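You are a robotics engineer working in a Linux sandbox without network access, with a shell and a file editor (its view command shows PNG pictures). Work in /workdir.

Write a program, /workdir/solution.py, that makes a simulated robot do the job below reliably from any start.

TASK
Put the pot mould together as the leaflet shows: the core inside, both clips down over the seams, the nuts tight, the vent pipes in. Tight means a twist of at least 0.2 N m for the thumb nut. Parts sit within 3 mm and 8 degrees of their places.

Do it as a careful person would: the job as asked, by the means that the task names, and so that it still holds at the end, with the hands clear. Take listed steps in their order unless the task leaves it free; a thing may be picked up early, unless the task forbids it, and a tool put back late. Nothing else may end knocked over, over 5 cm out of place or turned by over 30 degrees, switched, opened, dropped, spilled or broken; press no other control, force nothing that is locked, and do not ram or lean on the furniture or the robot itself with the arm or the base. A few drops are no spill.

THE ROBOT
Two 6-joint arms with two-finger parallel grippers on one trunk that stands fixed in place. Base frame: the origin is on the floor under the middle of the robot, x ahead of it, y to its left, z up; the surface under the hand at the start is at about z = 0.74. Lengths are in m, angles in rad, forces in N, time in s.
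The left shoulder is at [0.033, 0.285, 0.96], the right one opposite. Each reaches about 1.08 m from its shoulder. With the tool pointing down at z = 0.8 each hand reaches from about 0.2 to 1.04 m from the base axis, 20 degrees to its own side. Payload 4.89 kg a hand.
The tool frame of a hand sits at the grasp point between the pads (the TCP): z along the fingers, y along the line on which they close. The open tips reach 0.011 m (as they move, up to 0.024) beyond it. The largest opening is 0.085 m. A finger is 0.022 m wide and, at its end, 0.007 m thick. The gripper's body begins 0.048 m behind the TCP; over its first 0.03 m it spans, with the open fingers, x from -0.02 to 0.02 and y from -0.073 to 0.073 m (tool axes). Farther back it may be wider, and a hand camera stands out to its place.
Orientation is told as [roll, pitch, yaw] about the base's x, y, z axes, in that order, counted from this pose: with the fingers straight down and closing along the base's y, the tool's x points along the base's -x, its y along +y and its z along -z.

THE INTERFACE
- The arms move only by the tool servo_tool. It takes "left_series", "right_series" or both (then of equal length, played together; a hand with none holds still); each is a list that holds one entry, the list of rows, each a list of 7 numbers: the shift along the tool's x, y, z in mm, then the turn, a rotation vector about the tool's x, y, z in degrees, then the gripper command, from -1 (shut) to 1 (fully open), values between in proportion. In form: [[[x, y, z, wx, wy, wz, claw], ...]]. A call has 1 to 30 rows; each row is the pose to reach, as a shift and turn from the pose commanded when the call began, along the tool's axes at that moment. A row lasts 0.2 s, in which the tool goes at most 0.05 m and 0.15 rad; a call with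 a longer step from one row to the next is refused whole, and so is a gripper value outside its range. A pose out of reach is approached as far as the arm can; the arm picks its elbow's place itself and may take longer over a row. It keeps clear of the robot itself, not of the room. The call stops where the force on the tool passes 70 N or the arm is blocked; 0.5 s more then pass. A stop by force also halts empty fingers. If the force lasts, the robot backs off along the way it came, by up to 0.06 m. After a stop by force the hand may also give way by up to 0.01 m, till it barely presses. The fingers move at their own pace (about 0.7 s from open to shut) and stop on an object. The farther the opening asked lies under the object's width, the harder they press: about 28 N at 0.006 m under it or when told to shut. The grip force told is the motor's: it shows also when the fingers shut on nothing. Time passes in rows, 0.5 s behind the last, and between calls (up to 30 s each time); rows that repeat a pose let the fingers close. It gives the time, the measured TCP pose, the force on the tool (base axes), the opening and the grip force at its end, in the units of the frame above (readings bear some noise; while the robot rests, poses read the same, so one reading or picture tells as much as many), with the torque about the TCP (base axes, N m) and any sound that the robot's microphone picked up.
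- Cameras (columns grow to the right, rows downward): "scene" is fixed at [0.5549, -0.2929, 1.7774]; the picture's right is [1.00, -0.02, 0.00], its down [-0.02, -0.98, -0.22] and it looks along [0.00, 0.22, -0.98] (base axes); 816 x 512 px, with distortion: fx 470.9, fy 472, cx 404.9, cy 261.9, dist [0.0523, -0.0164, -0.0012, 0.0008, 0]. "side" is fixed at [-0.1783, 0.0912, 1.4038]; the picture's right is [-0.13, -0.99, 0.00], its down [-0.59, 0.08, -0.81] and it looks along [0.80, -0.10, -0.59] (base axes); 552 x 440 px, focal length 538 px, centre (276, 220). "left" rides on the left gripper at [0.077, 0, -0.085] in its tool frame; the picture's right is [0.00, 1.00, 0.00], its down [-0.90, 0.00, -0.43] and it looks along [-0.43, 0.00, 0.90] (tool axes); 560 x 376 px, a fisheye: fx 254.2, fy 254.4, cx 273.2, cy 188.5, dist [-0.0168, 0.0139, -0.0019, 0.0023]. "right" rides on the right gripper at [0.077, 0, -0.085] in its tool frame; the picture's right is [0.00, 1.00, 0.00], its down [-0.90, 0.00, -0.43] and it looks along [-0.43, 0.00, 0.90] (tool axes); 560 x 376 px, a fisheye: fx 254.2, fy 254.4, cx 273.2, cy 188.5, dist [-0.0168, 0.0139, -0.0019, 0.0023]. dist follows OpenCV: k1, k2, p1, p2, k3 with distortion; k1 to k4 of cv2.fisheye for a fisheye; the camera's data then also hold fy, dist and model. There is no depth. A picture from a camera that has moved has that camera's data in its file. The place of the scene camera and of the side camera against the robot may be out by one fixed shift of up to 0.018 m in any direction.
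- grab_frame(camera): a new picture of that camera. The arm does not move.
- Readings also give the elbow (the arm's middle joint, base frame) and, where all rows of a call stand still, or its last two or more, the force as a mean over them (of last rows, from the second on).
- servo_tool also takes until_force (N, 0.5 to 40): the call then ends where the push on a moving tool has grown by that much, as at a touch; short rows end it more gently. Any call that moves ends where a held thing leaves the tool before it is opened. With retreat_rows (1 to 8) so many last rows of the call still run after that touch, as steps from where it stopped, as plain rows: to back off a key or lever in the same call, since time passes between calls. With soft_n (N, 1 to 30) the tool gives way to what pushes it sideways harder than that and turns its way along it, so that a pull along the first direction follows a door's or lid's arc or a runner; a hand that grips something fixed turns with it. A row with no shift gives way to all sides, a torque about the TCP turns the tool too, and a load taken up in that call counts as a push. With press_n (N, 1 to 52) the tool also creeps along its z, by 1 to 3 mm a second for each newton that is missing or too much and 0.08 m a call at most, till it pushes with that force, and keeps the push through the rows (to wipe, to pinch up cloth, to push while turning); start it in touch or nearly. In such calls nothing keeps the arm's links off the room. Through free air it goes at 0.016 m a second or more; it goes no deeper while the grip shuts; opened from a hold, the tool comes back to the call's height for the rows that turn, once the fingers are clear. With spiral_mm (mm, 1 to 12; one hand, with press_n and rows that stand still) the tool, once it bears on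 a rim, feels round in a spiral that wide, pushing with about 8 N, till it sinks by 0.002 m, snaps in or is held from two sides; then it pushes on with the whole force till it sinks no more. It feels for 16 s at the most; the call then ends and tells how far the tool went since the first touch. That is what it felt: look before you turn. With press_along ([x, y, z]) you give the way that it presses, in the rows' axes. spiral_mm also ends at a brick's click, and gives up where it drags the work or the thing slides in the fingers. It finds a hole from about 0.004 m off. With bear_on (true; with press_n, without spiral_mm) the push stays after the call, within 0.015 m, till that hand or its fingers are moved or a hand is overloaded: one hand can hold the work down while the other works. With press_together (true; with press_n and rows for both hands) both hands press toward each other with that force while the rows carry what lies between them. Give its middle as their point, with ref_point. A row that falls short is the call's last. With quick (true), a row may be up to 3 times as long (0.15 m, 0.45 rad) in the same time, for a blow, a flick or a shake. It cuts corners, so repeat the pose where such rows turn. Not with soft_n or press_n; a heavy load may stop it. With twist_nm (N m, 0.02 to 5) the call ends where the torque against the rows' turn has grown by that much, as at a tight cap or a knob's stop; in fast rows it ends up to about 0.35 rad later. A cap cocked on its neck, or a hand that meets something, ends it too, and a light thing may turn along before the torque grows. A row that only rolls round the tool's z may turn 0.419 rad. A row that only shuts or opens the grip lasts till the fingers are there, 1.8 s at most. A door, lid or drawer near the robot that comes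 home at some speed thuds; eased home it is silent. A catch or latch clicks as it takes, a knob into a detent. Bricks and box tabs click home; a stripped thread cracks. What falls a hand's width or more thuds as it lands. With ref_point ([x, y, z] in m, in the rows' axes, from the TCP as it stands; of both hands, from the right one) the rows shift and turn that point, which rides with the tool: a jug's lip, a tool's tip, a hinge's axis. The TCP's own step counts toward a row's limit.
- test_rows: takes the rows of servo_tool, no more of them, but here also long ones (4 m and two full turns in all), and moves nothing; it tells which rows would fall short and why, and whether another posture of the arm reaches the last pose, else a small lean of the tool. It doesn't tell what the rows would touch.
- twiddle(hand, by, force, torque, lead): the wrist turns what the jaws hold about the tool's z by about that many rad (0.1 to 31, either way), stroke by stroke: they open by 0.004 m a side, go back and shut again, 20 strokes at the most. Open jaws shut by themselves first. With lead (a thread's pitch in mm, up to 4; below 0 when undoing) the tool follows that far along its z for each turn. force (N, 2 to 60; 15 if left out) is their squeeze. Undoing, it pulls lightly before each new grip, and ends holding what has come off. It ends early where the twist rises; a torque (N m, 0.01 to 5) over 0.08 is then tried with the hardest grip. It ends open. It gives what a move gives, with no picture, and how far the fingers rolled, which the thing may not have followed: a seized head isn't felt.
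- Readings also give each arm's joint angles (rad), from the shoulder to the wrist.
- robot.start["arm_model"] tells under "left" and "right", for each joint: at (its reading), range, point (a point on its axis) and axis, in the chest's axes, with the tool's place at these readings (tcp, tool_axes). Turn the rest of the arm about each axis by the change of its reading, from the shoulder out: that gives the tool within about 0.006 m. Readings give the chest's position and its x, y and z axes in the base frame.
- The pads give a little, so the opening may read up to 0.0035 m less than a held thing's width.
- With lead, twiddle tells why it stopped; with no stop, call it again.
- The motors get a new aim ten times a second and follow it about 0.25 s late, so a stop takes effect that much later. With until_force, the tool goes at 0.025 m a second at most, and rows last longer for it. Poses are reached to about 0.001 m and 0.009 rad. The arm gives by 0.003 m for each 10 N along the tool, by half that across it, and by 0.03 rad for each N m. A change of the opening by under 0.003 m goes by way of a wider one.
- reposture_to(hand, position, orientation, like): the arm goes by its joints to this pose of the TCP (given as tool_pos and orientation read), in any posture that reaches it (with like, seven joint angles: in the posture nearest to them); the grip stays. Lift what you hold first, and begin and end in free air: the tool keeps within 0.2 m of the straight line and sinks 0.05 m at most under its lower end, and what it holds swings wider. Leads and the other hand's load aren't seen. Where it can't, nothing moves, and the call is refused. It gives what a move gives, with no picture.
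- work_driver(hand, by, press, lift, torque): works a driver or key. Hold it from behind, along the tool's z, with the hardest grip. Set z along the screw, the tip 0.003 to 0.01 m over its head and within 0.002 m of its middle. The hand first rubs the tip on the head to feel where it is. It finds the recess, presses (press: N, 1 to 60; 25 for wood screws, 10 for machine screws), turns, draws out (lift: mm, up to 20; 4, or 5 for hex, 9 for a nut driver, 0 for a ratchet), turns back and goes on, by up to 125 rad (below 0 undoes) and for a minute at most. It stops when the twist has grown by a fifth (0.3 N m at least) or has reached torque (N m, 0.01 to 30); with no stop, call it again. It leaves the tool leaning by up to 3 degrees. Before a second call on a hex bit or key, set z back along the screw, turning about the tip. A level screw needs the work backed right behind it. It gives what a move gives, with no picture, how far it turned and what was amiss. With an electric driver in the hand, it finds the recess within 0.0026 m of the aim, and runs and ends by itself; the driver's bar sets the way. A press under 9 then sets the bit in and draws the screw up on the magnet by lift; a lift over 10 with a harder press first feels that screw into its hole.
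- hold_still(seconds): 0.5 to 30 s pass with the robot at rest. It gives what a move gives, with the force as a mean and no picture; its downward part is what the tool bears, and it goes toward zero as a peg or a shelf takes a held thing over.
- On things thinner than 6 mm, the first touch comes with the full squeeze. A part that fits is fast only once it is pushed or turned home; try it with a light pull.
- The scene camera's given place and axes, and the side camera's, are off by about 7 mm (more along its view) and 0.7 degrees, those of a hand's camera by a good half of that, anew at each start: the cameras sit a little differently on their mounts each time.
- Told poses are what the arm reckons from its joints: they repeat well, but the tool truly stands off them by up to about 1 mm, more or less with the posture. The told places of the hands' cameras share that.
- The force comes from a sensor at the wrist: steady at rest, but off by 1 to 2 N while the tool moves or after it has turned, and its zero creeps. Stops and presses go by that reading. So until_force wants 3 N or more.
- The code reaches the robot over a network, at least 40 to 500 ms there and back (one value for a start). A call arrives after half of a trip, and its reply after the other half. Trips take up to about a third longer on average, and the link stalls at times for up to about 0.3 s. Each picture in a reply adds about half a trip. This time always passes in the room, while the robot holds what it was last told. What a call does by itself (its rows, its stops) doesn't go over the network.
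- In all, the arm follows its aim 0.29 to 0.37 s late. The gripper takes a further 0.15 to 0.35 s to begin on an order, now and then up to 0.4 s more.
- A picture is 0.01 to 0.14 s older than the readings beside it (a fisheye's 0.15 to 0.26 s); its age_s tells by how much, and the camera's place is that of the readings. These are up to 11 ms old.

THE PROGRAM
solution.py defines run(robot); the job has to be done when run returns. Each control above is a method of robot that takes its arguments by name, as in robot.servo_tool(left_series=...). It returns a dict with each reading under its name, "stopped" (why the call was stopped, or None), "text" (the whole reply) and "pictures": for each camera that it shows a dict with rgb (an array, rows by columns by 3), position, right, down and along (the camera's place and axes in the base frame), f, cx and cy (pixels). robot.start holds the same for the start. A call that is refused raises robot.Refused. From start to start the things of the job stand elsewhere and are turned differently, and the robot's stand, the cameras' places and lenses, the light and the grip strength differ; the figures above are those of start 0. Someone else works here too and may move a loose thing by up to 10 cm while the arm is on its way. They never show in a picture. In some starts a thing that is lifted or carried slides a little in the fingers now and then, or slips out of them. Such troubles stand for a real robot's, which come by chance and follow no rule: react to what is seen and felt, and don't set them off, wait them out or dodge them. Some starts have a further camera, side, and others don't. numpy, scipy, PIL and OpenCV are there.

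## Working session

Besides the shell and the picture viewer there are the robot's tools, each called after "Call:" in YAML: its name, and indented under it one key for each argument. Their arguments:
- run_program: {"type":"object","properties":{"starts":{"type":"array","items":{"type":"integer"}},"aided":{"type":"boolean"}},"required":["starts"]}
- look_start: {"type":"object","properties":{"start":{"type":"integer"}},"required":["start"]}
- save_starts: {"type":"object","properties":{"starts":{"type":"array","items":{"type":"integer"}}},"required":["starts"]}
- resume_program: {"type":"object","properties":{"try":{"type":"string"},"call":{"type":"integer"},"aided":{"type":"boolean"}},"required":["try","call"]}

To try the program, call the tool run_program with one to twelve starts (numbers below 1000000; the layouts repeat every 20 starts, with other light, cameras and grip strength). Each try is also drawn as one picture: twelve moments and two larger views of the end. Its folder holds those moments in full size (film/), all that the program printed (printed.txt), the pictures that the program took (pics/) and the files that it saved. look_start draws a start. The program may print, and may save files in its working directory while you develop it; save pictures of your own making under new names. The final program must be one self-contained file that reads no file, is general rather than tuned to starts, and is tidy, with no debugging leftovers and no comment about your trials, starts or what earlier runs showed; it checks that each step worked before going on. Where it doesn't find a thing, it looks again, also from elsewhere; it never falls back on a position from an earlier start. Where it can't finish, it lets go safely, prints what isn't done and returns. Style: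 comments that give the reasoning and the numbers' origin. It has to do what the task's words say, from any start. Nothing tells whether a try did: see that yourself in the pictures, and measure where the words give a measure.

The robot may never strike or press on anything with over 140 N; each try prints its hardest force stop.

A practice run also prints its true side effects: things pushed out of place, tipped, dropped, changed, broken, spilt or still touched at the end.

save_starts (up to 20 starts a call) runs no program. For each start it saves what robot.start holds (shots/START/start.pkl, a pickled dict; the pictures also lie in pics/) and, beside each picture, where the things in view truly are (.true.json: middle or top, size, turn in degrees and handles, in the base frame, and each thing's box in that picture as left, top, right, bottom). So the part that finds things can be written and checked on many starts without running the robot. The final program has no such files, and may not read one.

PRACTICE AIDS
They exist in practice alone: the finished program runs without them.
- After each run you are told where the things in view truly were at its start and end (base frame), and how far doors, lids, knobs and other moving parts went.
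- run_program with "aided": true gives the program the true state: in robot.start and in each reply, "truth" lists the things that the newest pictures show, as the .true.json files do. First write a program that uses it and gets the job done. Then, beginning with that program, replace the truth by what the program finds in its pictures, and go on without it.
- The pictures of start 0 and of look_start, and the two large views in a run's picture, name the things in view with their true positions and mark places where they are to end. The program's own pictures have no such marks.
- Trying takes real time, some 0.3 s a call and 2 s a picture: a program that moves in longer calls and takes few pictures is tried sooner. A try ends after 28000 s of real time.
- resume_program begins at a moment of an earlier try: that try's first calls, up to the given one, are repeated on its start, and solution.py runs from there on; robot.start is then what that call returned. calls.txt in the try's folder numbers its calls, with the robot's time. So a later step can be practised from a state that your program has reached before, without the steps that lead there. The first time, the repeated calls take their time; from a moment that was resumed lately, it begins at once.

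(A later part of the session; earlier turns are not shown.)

Call:
run_program:
  starts: [100,101,102,103,104,105,106,107,108,109]
  aided: false

```text
start 100: the program ran to its end; ended at 904 s after 266 calls; force stops 0; side effects: none; picture: runs/023_start100/film.png
truly, at the start (base frame, m): mould base middle [0.601, -0.022, 0.781], turned -58.0 degrees; mould core middle [0.432, -0.073, 0.759], turned -157.0 degrees; mould half middle [0.402, 0.219, 0.765], turned 150.0 degrees; seam clip middle [0.63, 0.152, 0.76], turned -52.0 degrees; mould half middle [0.344, 0.05, 0.765], turned -101.0 degrees; seam clip middle [0.531, 0.269, 0.76], turned 72.0 degrees; pouring plate middle [0.86, -0.136, 0.755], turned 127.0 degrees; vent pipe middle [0.625, -0.249, 0.778], turned 129.0 degrees; vent pipe middle [0.66, -0.293, 0.778], turned 129.0 degrees; thumb nut middle [0.705, -0.124, 0.747], turned -74.0 degrees; thumb nut middle [0.744, 0.037, 0.747], turned -14.0 degrees; pipe rack middle [0.642, -0.271, 0.75], turned -51.0 degrees; leaflet middle [0.851, 0.184, 0.873], turned -54.0 degrees
truly, at the end (base frame, m): mould base middle [0.601, -0.023, 0.781], turned -58.0 degrees; mould core middle [0.6, -0.023, 0.777], turned -156.0 degrees; mould half middle [0.582, 0.008, 0.779], turned 122.0 degrees; seam clip middle [0.649, 0.007, 0.774], turned -59.0 degrees; mould half middle [0.62, -0.053, 0.779], turned -58.0 degrees; seam clip middle [0.553, -0.053, 0.774], turned 122.0 degrees; pouring plate middle [0.601, -0.022, 0.819], turned 122.0 degrees; vent pipe middle [0.575, -0.038, 0.83], turned 138.0 degrees; vent pipe middle [0.627, -0.006, 0.83], turned 138.0 degrees; thumb nut middle [0.632, -0.074, 0.819], turned -166.0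 degrees; thumb nut middle [0.569, 0.028, 0.819], turned 135.0 degrees
truly, parts that move: teal mailer left inner wall turns from 90 (shut) to 0 (open) degrees: 0 at the start, 0 to 0 on the way, 0 at the end; teal mailer left wall top turns from 90 (shut) to 0 (open) degrees: 0 at the start, 0 to 0 on the way, 0 at the end; teal mailer left back ear turns from 90 (shut) to 0 (open) degrees: 0 at the start, 0 to 0 on the way, 0 at the end; teal mailer left lid wing turns from 90 (shut) to 0 (open) degrees: 0 at the start, 0 to 0 on the way, 0 at the end; teal mailer left outer wall turns from 90 (shut) to 0 (open) degrees: 0 at the start, 0 to 0 on the way, 0 at the end; teal mailer left front ear turns from 90 (shut) to 0 (open) degrees: -0 at the start, -0 to -0 on the way, -0 at the end

start 101: the program ran to its end; ended at 2052 s after 745 calls; force stops 0; side effects: none; picture: runs/023_start101/film.png
truly, at the start (base frame, m): mould base middle [0.514, -0.017, 0.781], turned -90.0 degrees; mould core middle [0.429, 0.129, 0.759], turned 29.0 degrees; mould half middle [0.429, 0.268, 0.765], turned -21.0 degrees; seam clip middle [0.377, -0.019, 0.76], turned -97.0 degrees; mould half middle [0.644, 0.301, 0.765], turned -105.0 degrees; seam clip middle [0.53, 0.11, 0.76], turned 11.0 degrees; pouring plate middle [0.594, -0.227, 0.755], turned -104.0 degrees; vent pipe middle [0.44, -0.208, 0.778], turned 69.0 degrees; vent pipe middle [0.42, -0.26, 0.778], turned 69.0 degrees; thumb nut middle [0.333, -0.186, 0.747], turned -87.0 degrees; thumb nut middle [0.394, -0.131, 0.747], turned -109.0 degrees; pipe rack middle [0.43, -0.234, 0.75], turned -111.0 degrees; leaflet middle [0.813, -0.061, 0.873], turned -83.0 degrees; teal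 mailer left inner wall middle [0.457, -0.451, 0.741], turned to 0.0 degrees (shut 90.0, open 0.0); teal mailer left wall top middle [0.457, -0.485, 0.741], turned to 0.0 degrees (shut 90.0, open 0.0)
truly, at the end (base frame, m): mould base middle [0.514, -0.017, 0.781], turned -90.0 degrees; mould core middle [0.514, -0.017, 0.777], turned -17.0 degrees; mould half middle [0.513, 0.019, 0.779], turned 90.0 degrees; seam clip middle [0.458, -0.017, 0.774], turned 91.0 degrees; mould half middle [0.514, -0.053, 0.779], turned -90.0 degrees; seam clip middle [0.569, -0.017, 0.774], turned -90.0 degrees; pouring plate middle [0.513, -0.017, 0.819], turned 90.0 degrees; vent pipe middle [0.543, -0.016, 0.83], turned 75.0 degrees; vent pipe middle [0.484, -0.017, 0.83], turned 75.0 degrees; thumb nut middle [0.514, 0.043, 0.819], turned 152.0 degrees; thumb nut middle [0.514, -0.077, 0.819], turned -176.0 degrees; teal mailer front wall middle [0.369, -0.65, 0.741], turned to 0.0 degrees (shut 90.0, open 0.0); teal mailer left front ear middle [0.37, -0.53, 0.741], turned to -0.0 degrees (shut 90.0, open 0.0); teal mailer middle [0.457, -0.65, 0.741], turned -90.0 degrees; teal mailer right front ear middle [0.37, -0.77, 0.741], turned to -0.0 degrees (shut 90.0, open 0.0); teal mailer left outer wall middle [0.457, -0.52, 0.741], turned to 0.0 degrees (shut 90.0, open 0.0)
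truly, parts that move: teal mailer left inner wall turns from 90 (shut) to 0 (open) degrees: 0 at the start, 0 to 0 on the way, 0 at the end; teal mailer left wall top turns from 90 (shut) to 0 (open) degrees: 0 at the start, 0 to 0 on the way, 0 at the end; teal mailer front wall turns from 90 (shut) to 0 (open) degrees: 0 at the start, 0 to 0 on the way, 0 at the end; teal mailer left front ear turns from 90 (shut) to 0 (open) degrees: -0 at the start, -0 to -0 on the way, -0 at the end; teal mailer right front ear turns from 90 (shut) to 0 (open) degrees: -0 at the start, -0 to -0 on the way, -0 at the end; teal mailer left outer wall turns from 90 (shut) to 0 (open) degrees: 0 at the start, 0 to 0 on the way, 0 at the end; teal mailer left back ear turns from 90 (shut) to 0 (open) degrees: 0 at the start, 0 to 0 on the way, 0 at the end; teal mailer left lid wing turns from 90 (shut) to 0 (open) degrees: 0 at the start, 0 to 0 on the way, 0 at the end
Trying again: the part slipped out of the fingers.
Trying again: the part slipped out of the fingers.
Trying again: the half has shifted in the fingers.
Trying again: the half does not go into its place.
Trying again: the part slipped out of the fingers.
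Trying again: the part slipped out of the fingers.
Trying again: the part slipped out of the fingers.

start 102: the program ran to its end; ended at 1333 s after 441 calls; force stops 0; side effects: none; picture: runs/023_start102/film.png
truly, at the start (base frame, m): mould base middle [0.459, -0.028, 0.781], turned -91.0 degrees; mould core middle [0.528, 0.184, 0.759], turned 0.0 degrees; mould half middle [0.326, 0.279, 0.765], turned 11.0 degrees; seam clip middle [0.605, 0.031, 0.76], turned -168.0 degrees; mould half middle [0.506, 0.279, 0.765], turned -108.0 degrees; seam clip middle [0.325, 0.073, 0.76], turned 9.0 degrees; pouring plate middle [0.59, -0.282, 0.755], turned 76.0 degrees; vent pipe middle [0.473, -0.177, 0.778], turned 86.0 degrees; vent pipe middle [0.469, -0.233, 0.778], turned 86.0 degrees; thumb nut middle [0.372, 0.112, 0.747], turned -48.0 degrees; thumb nut middle [0.29, -0.179, 0.747], turned -114.0 degrees; leaflet middle [0.739, 0.038, 0.873], turned -92.0 degrees; pipe rack middle [0.471, -0.205, 0.75], turned -94.0 degrees; teal mailer left lid wing middle [0.582, -0.54, 0.741], turned to 0.0 degrees (shut 90.0, open 0.0); teal mailer left back ear middle [0.494, -0.53, 0.741], turned to 0.0 degrees (shut 90.0, open 0.0); teal mailer left inner wall middle [0.407, -0.451, 0.741], turned to 0.0 degrees (shut 90.0, open 0.0)
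truly, at the end (base frame, m): mould base middle [0.458, -0.028, 0.781], turned -91.0 degrees; mould core middle [0.457, -0.028, 0.777], turned 44.0 degrees; mould half middle [0.457, -0.064, 0.779], turned -91.0 degrees; seam clip middle [0.513, -0.028, 0.774], turned -90.0 degrees; mould half middle [0.458, 0.008, 0.779], turned 89.0 degrees; seam clip middle [0.401, -0.027, 0.774], turned 89.0 degrees; pouring plate middle [0.458, -0.029, 0.819], turned 89.0 degrees; vent pipe middle [0.488, -0.029, 0.83], turned 110.0 degrees; vent pipe middle [0.428, -0.029, 0.83], turned 90.0 degrees; thumb nut middle [0.458, 0.032, 0.819], turned 115.0 degrees; thumb nut middle [0.457, -0.088, 0.819], turned -39.0 degrees; teal mailer front wall middle [0.32, -0.65, 0.741], turned to 0.0 degrees (shut 90.0, open 0.0); teal mailer left front ear middle [0.321, -0.53, 0.741], turned to -0.0 degrees (shut 90.0, open 0.0); teal mailer middle [0.407, -0.65, 0.741], turned -90.0 degrees; teal mailer left outer wall middle [0.407, -0.52, 0.741], turned to 0.0 degrees (shut 90.0, open 0.0); teal mailer left wall top middle [0.407, -0.485, 0.741], turned to 0.0 degrees (shut 90.0, open 0.0)
truly, parts that move: teal mailer left lid wing turns from 90 (shut) to 0 (open) degrees: 0 at the start, 0 to 0 on the way, 0 at the end; teal mailer left back ear turns from 90 (shut) to 0 (open) degrees: 0 at the start, 0 to 0 on the way, 0 at the end; teal mailer left inner wall turns from 90 (shut) to 0 (open) degrees: 0 at the start, 0 to 0 on the way, 0 at the end; teal mailer left wall top turns from 90 (shut) to 0 (open) degrees: 0 at the start, 0 to 0 on the way, 0 at the end; teal mailer front wall turns from 90 (shut) to 0 (open) degrees: 0 at the start, 0 to 0 on the way, 0 at the end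; teal mailer left front ear turns from 90 (shut) to 0 (open) degrees: -0 at the start, -0 to -0 on the way, -0 at the end; teal mailer left outer wall turns from 90 (shut) to 0 (open) degrees: 0 at the start, 0 to 0 on the way, 0 at the end
Trying again: the half has shifted in the fingers.
Trying again: the part slipped out of the fingers.

start 103: the program ran to its end; ended at 1971 s after 355 calls; force stops 0; side effects: none; picture: runs/023_start103/film.png
truly, at the start (base frame, m): mould base middle [0.565, -0.113, 0.781], turned 178.0 degrees; mould core middle [0.53, 0.216, 0.759], turned -77.0 degrees; mould half middle [0.395, 0.172, 0.765], turned -29.0 degrees; seam clip middle [0.43, -0.123, 0.76], turned -98.0 degrees; mould half middle [0.401, 0.027, 0.765], turned -178.0 degrees; seam clip middle [0.649, 0.107, 0.76], turned 76.0 degrees; pouring plate middle [0.595, -0.295, 0.755], turned -103.0 degrees; vent pipe middle [0.415, -0.308, 0.778], turned 111.0 degrees; vent pipe middle [0.435, -0.36, 0.778], turned 111.0 degrees; thumb nut middle [0.377, -0.096, 0.747], turned 68.0 degrees; thumb nut middle [0.427, -0.185, 0.747], turned -23.0 degrees; pipe rack middle [0.425, -0.334, 0.75], turned -69.0 degrees; teal mailer left inner wall middle [0.457, -0.551, 0.741], turned to 0.0 degrees (shut 90.0, open 0.0); teal mailer left wall top middle [0.457, -0.585, 0.741], turned to 0.0 degrees (shut 90.0, open 0.0); teal mailer left outer wall middle [0.457, -0.62, 0.741], turned to 0.0 degrees (shut 90.0, open 0.0); teal mailer left back ear middle [0.544, -0.63, 0.741], turned to 0.0 degrees (shut 90.0, open 0.0)
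truly, at the end (base frame, m): mould base middle [0.564, -0.113, 0.781], turned 178.0 degrees; mould core middle [0.564, -0.113, 0.777], turned -79.0 degrees; mould half middle [0.6, -0.115, 0.779], turned -3.0 degrees; seam clip middle [0.561, -0.17, 0.774], turned 178.0 degrees; mould half middle [0.528, -0.112, 0.779], turned 177.0 degrees; seam clip middle [0.567, -0.057, 0.774], turned -4.0 degrees; pouring plate middle [0.564, -0.113, 0.819], turned 177.0 degrees; vent pipe middle [0.562, -0.143, 0.83], turned 103.0 degrees; vent pipe middle [0.565, -0.083, 0.83], turned 103.0 degrees; thumb nut middle [0.504, -0.111, 0.819], turned 38.0 degrees; thumb nut middle [0.624, -0.116, 0.819], turned -53.0 degrees; teal mailer left front ear middle [0.371, -0.63, 0.741], turned to -0.0 degrees (shut 90.0, open 0.0); teal mailer front wall middle [0.37, -0.75, 0.741], turned to 0.0 degrees (shut 90.0, open 0.0); teal mailer left wall top middle [0.457, -0.585, 0.741], turned to 0.0 degrees (shut 90.0, open 0.0); teal mailer left outer wall middle [0.457, -0.62, 0.741], turned to 0.0 degrees (shut 90.0, open 0.0); teal mailer left inner wall middle [0.457, -0.551, 0.741], turned to 0.0 degrees (shut 90.0, open 0.0)
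truly, parts that move: teal mailer left inner wall turns from 90 (shut) to 0 (open) degrees: 0 at the start, 0 to 0 on the way, 0 at the end; teal mailer left wall top turns from 90 (shut) to 0 (open) degrees: 0 at the start, 0 to 0 on the way, 0 at the end; teal mailer left outer wall turns from 90 (shut) to 0 (open) degrees: 0 at the start, 0 to 0 on the way, 0 at the end; teal mailer left back ear turns from 90 (shut) to 0 (open) degrees: 0 at the start, 0 to 0 on the way, 0 at the end; teal mailer left front ear turns from 90 (shut) to 0 (open) degrees: -0 at the start, -0 to -0 on the way, -0 at the end; teal mailer front wall turns from 90 (shut) to 0 (open) degrees: 0 at the start, 0 to 0 on the way, 0 at the end
Trying again: the nut does not get tight.
Trying again: the nut does not get tight.

start 104: the program ran to its end; ended at 865 s after 258 calls; force stops 0; side effects: none; picture: runs/023_start104/film.png
truly, at the start (base frame, m): mould base middle [0.602, 0.004, 0.781], turned -138.0 degrees; mould core middle [0.582, 0.191, 0.759], turned 27.0 degrees; mould half middle [0.381, 0.086, 0.765], turned -36.0 degrees; seam clip middle [0.668, 0.176, 0.76], turned 87.0 degrees; mould half middle [0.494, 0.28, 0.765], turned 94.0 degrees; seam clip middle [0.74, 0.053, 0.76], turned 95.0 degrees; pouring plate middle [0.792, -0.046, 0.755], turned -45.0 degrees; vent pipe middle [0.672, -0.105, 0.778], turned 132.0 degrees; vent pipe middle [0.709, -0.147, 0.778], turned 132.0 degrees; thumb nut middle [0.567, -0.128, 0.747], turned -51.0 degrees; thumb nut middle [0.877, -0.136, 0.747], turned 42.0 degrees; leaflet middle [0.874, 0.194, 0.873], turned -43.0 degrees; pipe rack middle [0.69, -0.126, 0.75], turned -48.0 degrees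; teal mailer left inner wall middle [0.889, -0.314, 0.741], turned to 0.0 degrees (shut 90.0, open 0.0); teal mailer left front ear middle [0.884, -0.431, 0.741], turned to -0.0 degrees (shut 90.0, open 0.0); teal mailer left wall top middle [0.914, -0.338, 0.741], turned to 0.0 degrees (shut 90.0, open 0.0)
truly, at the end (base frame, m): mould base middle [0.602, 0.004, 0.781], turned -138.0 degrees; mould core middle [0.602, 0.004, 0.777], turned 25.0 degrees; mould half middle [0.576, -0.02, 0.779], turned -137.0 degrees; seam clip middle [0.562, 0.047, 0.774], turned 43.0 degrees; mould half middle [0.628, 0.029, 0.779], turned 43.0 degrees; seam clip middle [0.642, -0.038, 0.774], turned -137.0 degrees; pouring plate middle [0.602, 0.005, 0.819], turned 43.0 degrees; vent pipe middle [0.623, -0.017, 0.83], turned 88.0 degrees; vent pipe middle [0.581, 0.027, 0.83], turned 133.0 degrees; thumb nut middle [0.558, -0.036, 0.819], turned -66.0 degrees; thumb nut middle [0.646, 0.045, 0.819], turned 55.0 degrees
truly, parts that move: teal mailer left inner wall turns from 90 (shut) to 0 (open) degrees: 0 at the start, 0 to 0 on the way, 0 at the end; teal mailer left front ear turns from 90 (shut) to 0 (open) degrees: -0 at the start, -0 to -0 on the way, -0 at the end; teal mailer left wall top turns from 90 (shut) to 0 (open) degrees: 0 at the start, 0 to 0 on the way, 0 at the end; teal mailer left outer wall turns from 90 (shut) to 0 (open) degrees: 0 at the start, 0 to 0 on the way, 0 at the end; teal mailer left back ear turns from 90 (shut) to 0 (open) degrees: 0 at the start, 0 to 0 on the way, 0 at the end; teal mailer left lid wing turns from 90 (shut) to 0 (open) degrees: 0 at the start, 0 to 0 on the way, 0 at the end

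start 105: the program ran to its end; ended at 1201 s after 365 calls; force stops 0; side effects: none; picture: runs/023_start105/film.png
truly, at the start (base frame, m): mould base middle [0.66, 0.009, 0.781], turned 89.0 degrees; mould core middle [0.48, 0.038, 0.759], turned -76.0 degrees; mould half middle [0.413, 0.341, 0.765], turned 176.0 degrees; seam clip middle [0.702, 0.161, 0.76], turned 71.0 degrees; mould half middle [0.585, 0.28, 0.765], turned 111.0 degrees; seam clip middle [0.478, 0.212, 0.76], turned 37.0 degrees; pouring plate middle [0.684, -0.239, 0.755], turned 109.0 degrees; vent pipe middle [0.507, -0.063, 0.778], turned 74.0 degrees; vent pipe middle [0.492, -0.117, 0.778], turned 74.0 degrees; thumb nut middle [0.549, 0.167, 0.747], turned -65.0 degrees; thumb nut middle [0.391, 0.046, 0.747], turned 130.0 degrees; leaflet middle [0.866, 0.162, 0.873], turned -95.0 degrees; teal mailer left inner wall middle [0.507, -0.351, 0.741], turned to 0.0 degrees (shut 90.0, open 0.0); teal mailer left wall top middle [0.507, -0.385, 0.741], turned to 0.0 degrees (shut 90.0, open 0.0); teal mailer left back ear middle [0.594, -0.43, 0.741], turned to 0.0 degrees (shut 90.0, open 0.0); pipe rack middle [0.499, -0.09, 0.75], turned -106.0 degrees
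truly, at the end (base frame, m): mould base middle [0.657, 0.011, 0.781], turned 91.0 degrees; mould core middle [0.657, 0.01, 0.777], turned -46.0 degrees; mould half middle [0.656, 0.047, 0.779], turned 91.0 degrees; seam clip middle [0.714, 0.012, 0.774], turned -89.0 degrees; mould half middle [0.657, -0.025, 0.779], turned -89.0 degrees; seam clip middle [0.6, 0.009, 0.774], turned 91.0 degrees; pouring plate middle [0.657, 0.01, 0.819], turned 91.0 degrees; vent pipe middle [0.627, 0.01, 0.83], turned 76.0 degrees; vent pipe middle [0.687, 0.01, 0.83], turned 75.0 degrees; thumb nut middle [0.657, -0.049, 0.819], turned 176.0 degrees; thumb nut middle [0.656, 0.071, 0.819], turned 21.0 degrees; teal mailer front wall middle [0.419, -0.55, 0.741], turned to 0.0 degrees (shut 90.0, open 0.0); teal mailer right front ear middle [0.42, -0.67, 0.741], turned to -0.0 degrees (shut 90.0, open 0.0); teal mailer left front ear middle [0.42, -0.43, 0.741], turned to -0.0 degrees (shut 90.0, open 0.0); teal mailer middle [0.507, -0.55, 0.741], turned -90.0 degrees; teal mailer right outer wall middle [0.507, -0.68, 0.741], turned to -0.0 degrees (shut 90.0, open 0.0)
truly, parts that move: teal mailer left inner wall turns from 90 (shut) to 0 (open) degrees: 0 at the start, 0 to 0 on the way, 0 at the end; teal mailer left wall top turns from 90 (shut) to 0 (open) degrees: 0 at the start, 0 to 0 on the way, 0 at the end; teal mailer left back ear turns from 90 (shut) to 0 (open) degrees: 0 at the start, 0 to 0 on the way, 0 at the end; teal mailer left outer wall turns from 90 (shut) to 0 (open) degrees: 0 at the start, 0 to 0 on the way, 0 at the end; teal mailer front wall turns from 90 (shut) to 0 (open) degrees: 0 at the start, 0 to 0 on the way, 0 at the end; teal mailer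 right front ear turns from 90 (shut) to 0 (open) degrees: -0 at the start, -0 to -0 on the way, -0 at the end; teal mailer left front ear turns from 90 (shut) to 0 (open) degrees: -0 at the start, -0 to -0 on the way, -0 at the end; teal mailer right outer wall turns from 90 (shut) to 0 (open) degrees: -0 at the start, -0 to -0 on the way, -0 at the end
Trying again: the half does not go into its place.

start 106: the program ran to its end; ended at 435 s after 160 calls; force stops 0; side effects: none; picture: runs/023_start106/film.png
truly, at the start (base frame, m): mould base middle [0.687, -0.054, 0.781], turned 22.0 degrees; mould core middle [0.856, 0.15, 0.759], turned -94.0 degrees; mould half middle [0.672, 0.195, 0.765], turned 127.0 degrees; seam clip middle [0.578, 0.077, 0.76], turned -179.0 degrees; mould half middle [0.828, 0.265, 0.765], turned -81.0 degrees; seam clip middle [0.537, 0.033, 0.76], turned 80.0 degrees; pouring plate middle [0.826, -0.26, 0.755], turned -75.0 degrees; vent pipe middle [0.629, -0.22, 0.778], turned 94.0 degrees; vent pipe middle [0.633, -0.276, 0.778], turned 94.0 degrees; thumb nut middle [0.851, -0.053, 0.747], turned -33.0 degrees; thumb nut middle [0.543, -0.101, 0.747], turned 5.0 degrees; pipe rack middle [0.631, -0.248, 0.75], turned -86.0 degrees; teal mailer left inner wall middle [0.657, -0.501, 0.741], turned to 0.0 degrees (shut 90.0, open 0.0); teal mailer left wall top middle [0.657, -0.535, 0.741], turned to 0.0 degrees (shut 90.0, open 0.0); teal mailer left front ear middle [0.57, -0.58, 0.741], turned to -0.0 degrees (shut 90.0, open 0.0); teal mailer left outer wall middle [0.657, -0.57, 0.741], turned to 0.0 degrees (shut 90.0, open 0.0)
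truly, at the end (base frame, m): mould base middle [0.688, -0.056, 0.781], turned 21.0 degrees; mould core middle [0.789, 0.067, 0.759], turned -14.0 degrees; mould half middle [0.672, 0.195, 0.765], turned 127.0 degrees; seam clip middle [0.578, 0.077, 0.76], turned -179.0 degrees; mould half middle [0.828, 0.265, 0.765], turned -81.0 degrees; seam clip middle [0.537, 0.033, 0.76], turned 80.0 degrees; pouring plate middle [0.826, -0.26, 0.755], turned -75.0 degrees; vent pipe middle [0.629, -0.22, 0.778], turned 94.0 degrees; vent pipe middle [0.633, -0.276, 0.778], turned 94.0 degrees; thumb nut middle [0.851, -0.053, 0.747], turned -33.0 degrees; thumb nut middle [0.543, -0.101, 0.747], turned 5.0 degrees; leaflet middle [1.012, -0.059, 0.873], turned -87.0 degrees; pipe rack middle [0.631, -0.248, 0.75], turned -86.0 degrees
truly, parts that move: teal mailer left inner wall turns from 90 (shut) to 0 (open) degrees: 0 at the start, 0 to 0 on the way, 0 at the end; teal mailer left wall top turns from 90 (shut) to 0 (open) degrees: 0 at the start, 0 to 0 on the way, 0 at the end; teal mailer left front ear turns from 90 (shut) to 0 (open) degrees: -0 at the start, -0 to -0 on the way, -0 at the end; teal mailer left outer wall turns from 90 (shut) to 0 (open) degrees: 0 at the start, 0 to 0 on the way, 0 at the end; teal mailer front wall turns from 90 (shut) to 0 (open) degrees: 0 at the start, 0 to 0 on the way, 0 at the end
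Trying again: the core has shifted in the fingers.
Trying again: the part slipped out of the fingers.
Trying again: the right hand did not arrive: it fell short.
Trying again: the right hand did not arrive: it fell short.
Trying again: the right hand did not arrive: it fell short.
Trying again: the right hand did not arrive: it fell short.
Trying again: the right hand did not arrive: it fell short.
Trying again: the right hand did not arrive: it fell short.
Trying again: the right hand did not arrive: it fell short.
Trying again: the right hand did not arrive: it fell short.
Trying again: the right hand did not arrive: it fell short.
Stopped: a core could not be fitted. Not done: core, half, clip, plate, nut, pipe.
The arm could not be parked: the right hand did not arrive: it fell short.

start 107: the program ran to its end; ended at 936 s after 269 calls; force stops 0; side effects: none; picture: runs/023_start107/film.png
truly, at the start (base frame, m): mould base middle [0.362, -0.147, 0.781], turned -8.0 degrees; mould core middle [0.492, -0.011, 0.759], turned -17.0 degrees; mould half middle [0.336, 0.122, 0.765], turned -13.0 degrees; seam clip middle [0.525, -0.116, 0.76], turned -10.0 degrees; mould half middle [0.474, 0.124, 0.765], turned -18.0 degrees; seam clip middle [0.573, 0.077, 0.76], turned 36.0 degrees; pouring plate middle [0.587, -0.405, 0.755], turned -4.0 degrees; vent pipe middle [0.452, -0.287, 0.778], turned 64.0 degrees; vent pipe middle [0.427, -0.337, 0.778], turned 64.0 degrees; thumb nut middle [0.334, -0.369, 0.747], turned 153.0 degrees; thumb nut middle [0.561, -0.173, 0.747], turned 143.0 degrees; leaflet middle [0.727, -0.067, 0.873], turned -82.0 degrees; teal mailer left lid wing middle [0.532, -0.64, 0.741], turned to 0.0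 degrees (shut 90.0, open 0.0); leaflet middle [0.791, -0.75, 0.873], turned -90.0 degrees; pipe rack middle [0.439, -0.312, 0.75], turned -116.0 degrees; teal mailer left back ear middle [0.444, -0.63, 0.741], turned to 0.0 degrees (shut 90.0, open 0.0)
truly, at the end (base frame, m): mould base middle [0.361, -0.147, 0.781], turned -8.0 degrees; mould core middle [0.361, -0.146, 0.777], turned -11.0 degrees; mould half middle [0.326, -0.141, 0.779], turned 172.0 degrees; seam clip middle [0.355, -0.202, 0.774], turned 173.0 degrees; mould half middle [0.397, -0.151, 0.779], turned -8.0 degrees; seam clip middle [0.37, -0.09, 0.774], turned -8.0 degrees; pouring plate middle [0.362, -0.146, 0.819], turned -8.0 degrees; vent pipe middle [0.357, -0.176, 0.83], turned 142.0 degrees; vent pipe middle [0.365, -0.116, 0.83], turned 67.0 degrees; thumb nut middle [0.302, -0.138, 0.819], turned 120.0 degrees; thumb nut middle [0.421, -0.155, 0.819], turned 104.0 degrees; teal mailer left front ear middle [0.271, -0.63, 0.741], turned to -0.0 degrees (shut 90.0, open 0.0); teal mailer left wall top middle [0.357, -0.585, 0.741], turned to 0.0 degrees (shut 90.0, open 0.0); teal mailer left outer wall middle [0.357, -0.62, 0.741], turned to 0.0 degrees (shut 90.0, open 0.0); teal mailer left inner wall middle [0.357, -0.551, 0.741], turned to 0.0 degrees (shut 90.0, open 0.0); teal mailer front wall middle [0.27, -0.75, 0.741], turned to 0.0 degrees (shut 90.0, open 0.0)
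truly, parts that move: teal mailer left lid wing turns from 90 (shut) to 0 (open) degrees: 0 at the start, 0 to 0 on the way, 0 at the end; teal mailer left back ear turns from 90 (shut) to 0 (open) degrees: 0 at the start, 0 to 0 on the way, 0 at the end; teal mailer tuck flap turns from 90 (shut) to 0 (open) degrees: -0 at the start, -0 to -0 on the way, -0 at the end; teal mailer left front ear turns from 90 (shut) to 0 (open) degrees: -0 at the start, -0 to -0 on the way, -0 at the end; teal mailer left wall top turns from 90 (shut) to 0 (open) degrees: 0 at the start, 0 to 0 on the way, 0 at the end; teal mailer left outer wall turns from 90 (shut) to 0 (open) degrees: 0 at the start, 0 to 0 on the way, 0 at the end; teal mailer left inner wall turns from 90 (shut) to 0 (open) degrees: 0 at the start, 0 to 0 on the way, 0 at the end; teal mailer front wall turns from 90 (shut) to 0 (open) degrees: 0 at the start, 0 to 0 on the way, 0 at the end

start 108: the program ran to its end; ended at 1253 s after 422 calls; force stops 0; side effects: none; picture: runs/023_start108/film.png
truly, at the start (base frame, m): mould base middle [0.434, -0.032, 0.781], turned 5.0 degrees; mould core middle [0.37, 0.155, 0.759], turned 23.0 degrees; mould half middle [0.407, 0.272, 0.765], turned 47.0 degrees; seam clip middle [0.393, 0.091, 0.76], turned -81.0 degrees; mould half middle [0.591, 0.173, 0.765], turned -8.0 degrees; seam clip middle [0.653, -0.131, 0.76], turned -52.0 degrees; pouring plate middle [0.364, -0.201, 0.755], turned -11.0 degrees; vent pipe middle [0.554, -0.159, 0.778], turned 101.0 degrees; vent pipe middle [0.564, -0.214, 0.778], turned 101.0 degrees; thumb nut middle [0.462, -0.363, 0.747], turned 4.0 degrees; thumb nut middle [0.484, -0.248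, 0.747], turned 131.0 degrees; leaflet middle [0.802, -0.179, 0.873], turned -88.0 degrees; pipe rack middle [0.559, -0.187, 0.75], turned -79.0 degrees; teal mailer left inner wall middle [0.457, -0.501, 0.741], turned to 0.0 degrees (shut 90.0, open 0.0); teal mailer left lid wing middle [0.632, -0.59, 0.741], turned to 0.0 degrees (shut 90.0, open 0.0); teal mailer left back ear middle [0.544, -0.58, 0.741], turned to 0.0 degrees (shut 90.0, open 0.0)
truly, at the end (base frame, m): mould base middle [0.434, -0.032, 0.781], turned 5.0 degrees; mould core middle [0.435, -0.032, 0.777], turned 29.0 degrees; mould half middle [0.471, -0.029, 0.779], turned 5.0 degrees; seam clip middle [0.43, 0.024, 0.774], turned 5.0 degrees; mould half middle [0.399, -0.035, 0.779], turned -175.0 degrees; seam clip middle [0.441, -0.088, 0.774], turned -175.0 degrees; pouring plate middle [0.435, -0.032, 0.819], turned 5.0 degrees; vent pipe middle [0.438, -0.062, 0.83], turned 20.0 degrees; vent pipe middle [0.432, -0.002, 0.83], turned 110.0 degrees; thumb nut middle [0.375, -0.037, 0.819], turned -24.0 degrees; thumb nut middle [0.494, -0.027, 0.819], turned 171.0 degrees; teal mailer left front ear middle [0.371, -0.58, 0.741], turned to -0.0 degrees (shut 90.0, open 0.0); teal mailer front wall middle [0.37, -0.7, 0.741], turned to 0.0 degrees (shut 90.0, open 0.0); teal mailer left outer wall middle [0.457, -0.57, 0.741], turned to 0.0 degrees (shut 90.0, open 0.0); teal mailer left wall top middle [0.457, -0.535, 0.741], turned to 0.0 degrees (shut 90.0, open 0.0); teal mailer left inner wall middle [0.457, -0.501, 0.741], turned to 0.0 degrees (shut 90.0, open 0.0)
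truly, parts that move: teal mailer left inner wall turns from 90 (shut) to 0 (open) degrees: 0 at the start, 0 to 0 on the way, 0 at the end; teal mailer left lid wing turns from 90 (shut) to 0 (open) degrees: 0 at the start, 0 to 0 on the way, 0 at the end; teal mailer left back ear turns from 90 (shut) to 0 (open) degrees: 0 at the start, 0 to 0 on the way, 0 at the end; teal mailer left front ear turns from 90 (shut) to 0 (open) degrees: -0 at the start, -0 to -0 on the way, -0 at the end; teal mailer front wall turns from 90 (shut) to 0 (open) degrees: 0 at the start, 0 to 0 on the way, 0 at the end; teal mailer left outer wall turns from 90 (shut) to 0 (open) degrees: 0 at the start, 0 to 0 on the way, 0 at the end; teal mailer left wall top turns from 90 (shut) to 0 (open) degrees: 0 at the start, 0 to 0 on the way, 0 at the end
Trying again: the part slipped out of the fingers.
Trying again: the part slipped out of the fingers.

start 109: the program ran to its end; ended at 32 s after 7 calls; force stops 0; side effects: none; picture: runs/023_start109/film.png
truly, at the start (base frame, m): mould base middle [0.377, 0.006, 0.781], turned 179.0 degrees; mould core middle [0.342, -0.191, 0.759], turned -128.0 degrees; mould half middle [0.337, 0.23, 0.765], turned 4.0 degrees; seam clip middle [0.355, 0.14, 0.76], turned -126.0 degrees; mould half middle [0.495, 0.167, 0.765], turned 52.0 degrees; seam clip middle [0.534, 0.063, 0.76], turned 37.0 degrees; pouring plate middle [0.548, -0.165, 0.755], turned -84.0 degrees; vent pipe middle [0.453, -0.142, 0.778], turned 71.0 degrees; vent pipe middle [0.434, -0.195, 0.778], turned 71.0 degrees; thumb nut middle [0.417, -0.347, 0.747], turned 104.0 degrees; thumb nut middle [0.474, -0.322, 0.747], turned 81.0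 degrees; leaflet middle [0.754, 0.037, 0.873], turned -94.0 degrees; teal mailer left lid wing middle [0.582, -0.54, 0.741], turned to 0.0 degrees (shut 90.0, open 0.0); pipe rack middle [0.443, -0.168, 0.75], turned -109.0 degrees; teal mailer left back ear middle [0.494, -0.53, 0.741], turned to 0.0 degrees (shut 90.0, open 0.0); teal mailer left inner wall middle [0.407, -0.451, 0.741], turned to 0.0 degrees (shut 90.0, open 0.0)
truly, at the end (base frame, m): mould base middle [0.377, 0.006, 0.781], turned 179.0 degrees; mould core middle [0.342, -0.191, 0.759], turned -128.0 degrees; mould half middle [0.337, 0.23, 0.765], turned 4.0 degrees; seam clip middle [0.355, 0.14, 0.76], turned -126.0 degrees; mould half middle [0.495, 0.167, 0.765], turned 52.0 degrees; seam clip middle [0.534, 0.063, 0.76], turned 37.0 degrees; pouring plate middle [0.548, -0.165, 0.755], turned -84.0 degrees; vent pipe middle [0.453, -0.142, 0.778], turned 71.0 degrees; vent pipe middle [0.434, -0.195, 0.778], turned 71.0 degrees; thumb nut middle [0.417, -0.347, 0.747], turned 104.0 degrees; thumb nut middle [0.474, -0.322, 0.747], turned 81.0 degrees; teal mailer front wall middle [0.32, -0.65, 0.741], turned to 0.0 degrees (shut 90.0, open 0.0); teal mailer left front ear middle [0.321, -0.53, 0.741], turned to -0.0 degrees (shut 90.0, open 0.0); teal mailer middle [0.407, -0.65, 0.741], turned -90.0 degrees; teal mailer left outer wall middle [0.407, -0.52, 0.741], turned to 0.0 degrees (shut 90.0, open 0.0); teal mailer left wall top middle [0.407, -0.485, 0.741], turned to 0.0 degrees (shut 90.0, open 0.0)
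truly, parts that move: teal mailer left lid wing turns from 90 (shut) to 0 (open) degrees: 0 at the start, 0 to 0 on the way, 0 at the end; teal mailer left back ear turns from 90 (shut) to 0 (open) degrees: 0 at the start, 0 to 0 on the way, 0 at the end; teal mailer left inner wall turns from 90 (shut) to 0 (open) degrees: 0 at the start, 0 to 0 on the way, 0 at the end; teal mailer left wall top turns from 90 (shut) to 0 (open) degrees: 0 at the start, 0 to 0 on the way, 0 at the end; teal mailer front wall turns from 90 (shut) to 0 (open) degrees: 0 at the start, 0 to 0 on the way, 0 at the end; teal mailer left front ear turns from 90 (shut) to 0 (open) degrees: -0 at the start, -0 to -0 on the way, -0 at the end; teal mailer left outer wall turns from 90 (shut) to 0 (open) degrees: 0 at the start, 0 to 0 on the way, 0 at the end
Stopped: the right hand did not arrive: it fell short. Not done: core, half, clip, plate, nut, pipe.
```

```bash
cd /workdir && ls runs/023_start109 runs/023_start109/pics; cut -c1-700 runs/023_start109/calls.txt; echo; tail -45 runs/023_start106/calls.txt | cut -c1-420
```

```text
runs/023_start109:
calls.txt
film
film.png
pics
printed.txt
solution.py

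runs/023_start109/pics:
000_left.json
000_left.png
000_right.json
000_right.png
000_scene.json
000_scene.png
000_side.json
000_side.png
004_scene.json
004_scene.png
007_right.json
007_right.png
1 4.3 s servo_tool
2 8.5 s servo_tool
3 8.8 s grab_frame
4 19.9 s servo_tool
5 20.4 s grab_frame
6 28.1 s servo_tool
7 31.7 s servo_tool

116 338.6 s servo_tool
117 342.8 s servo_tool
118 343.1 s grab_frame
119 343.6 s test_rows
120 347.0 s servo_tool
121 347.3 s grab_frame
122 347.8 s test_rows
123 351.2 s servo_tool
124 351.5 s grab_frame
125 352.0 s test_rows
126 355.4 s servo_tool
127 355.7 s grab_frame
128 386.1 s test_rows
129 386.4 s test_rows
130 386.7 s test_rows
131 387.2 s test_rows
132 387.5 s test_rows
133 387.8 s test_rows
134 388.3 s test_rows
135 388.6 s test_rows
136 392.8 s servo_tool
137 394.2 s servo_tool
138 398.6 s servo_tool
139 401.1 s servo_tool
140 401.4 s grab_frame
141 403.6 s servo_tool
142 404.0 s test_rows
143 409.5 s servo_tool
144 412.3 s servo_tool
145 414.3 s servo_tool
146 416.1 s servo_tool
147 417.8 s servo_tool
148 419.4 s servo_tool
149 420.6 s servo_tool
150 422.2 s servo_tool
151 424.1 s servo_tool
152 425.3 s servo_tool
153 426.5 s servo_tool
154 427.7 s servo_tool
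155 429.2 s servo_tool
156 430.4 s servo_tool
157 431.7 s servo_tool
158 432.9 s servo_tool
159 434.1 s servo_tool
160 435.3 s servo_tool
```

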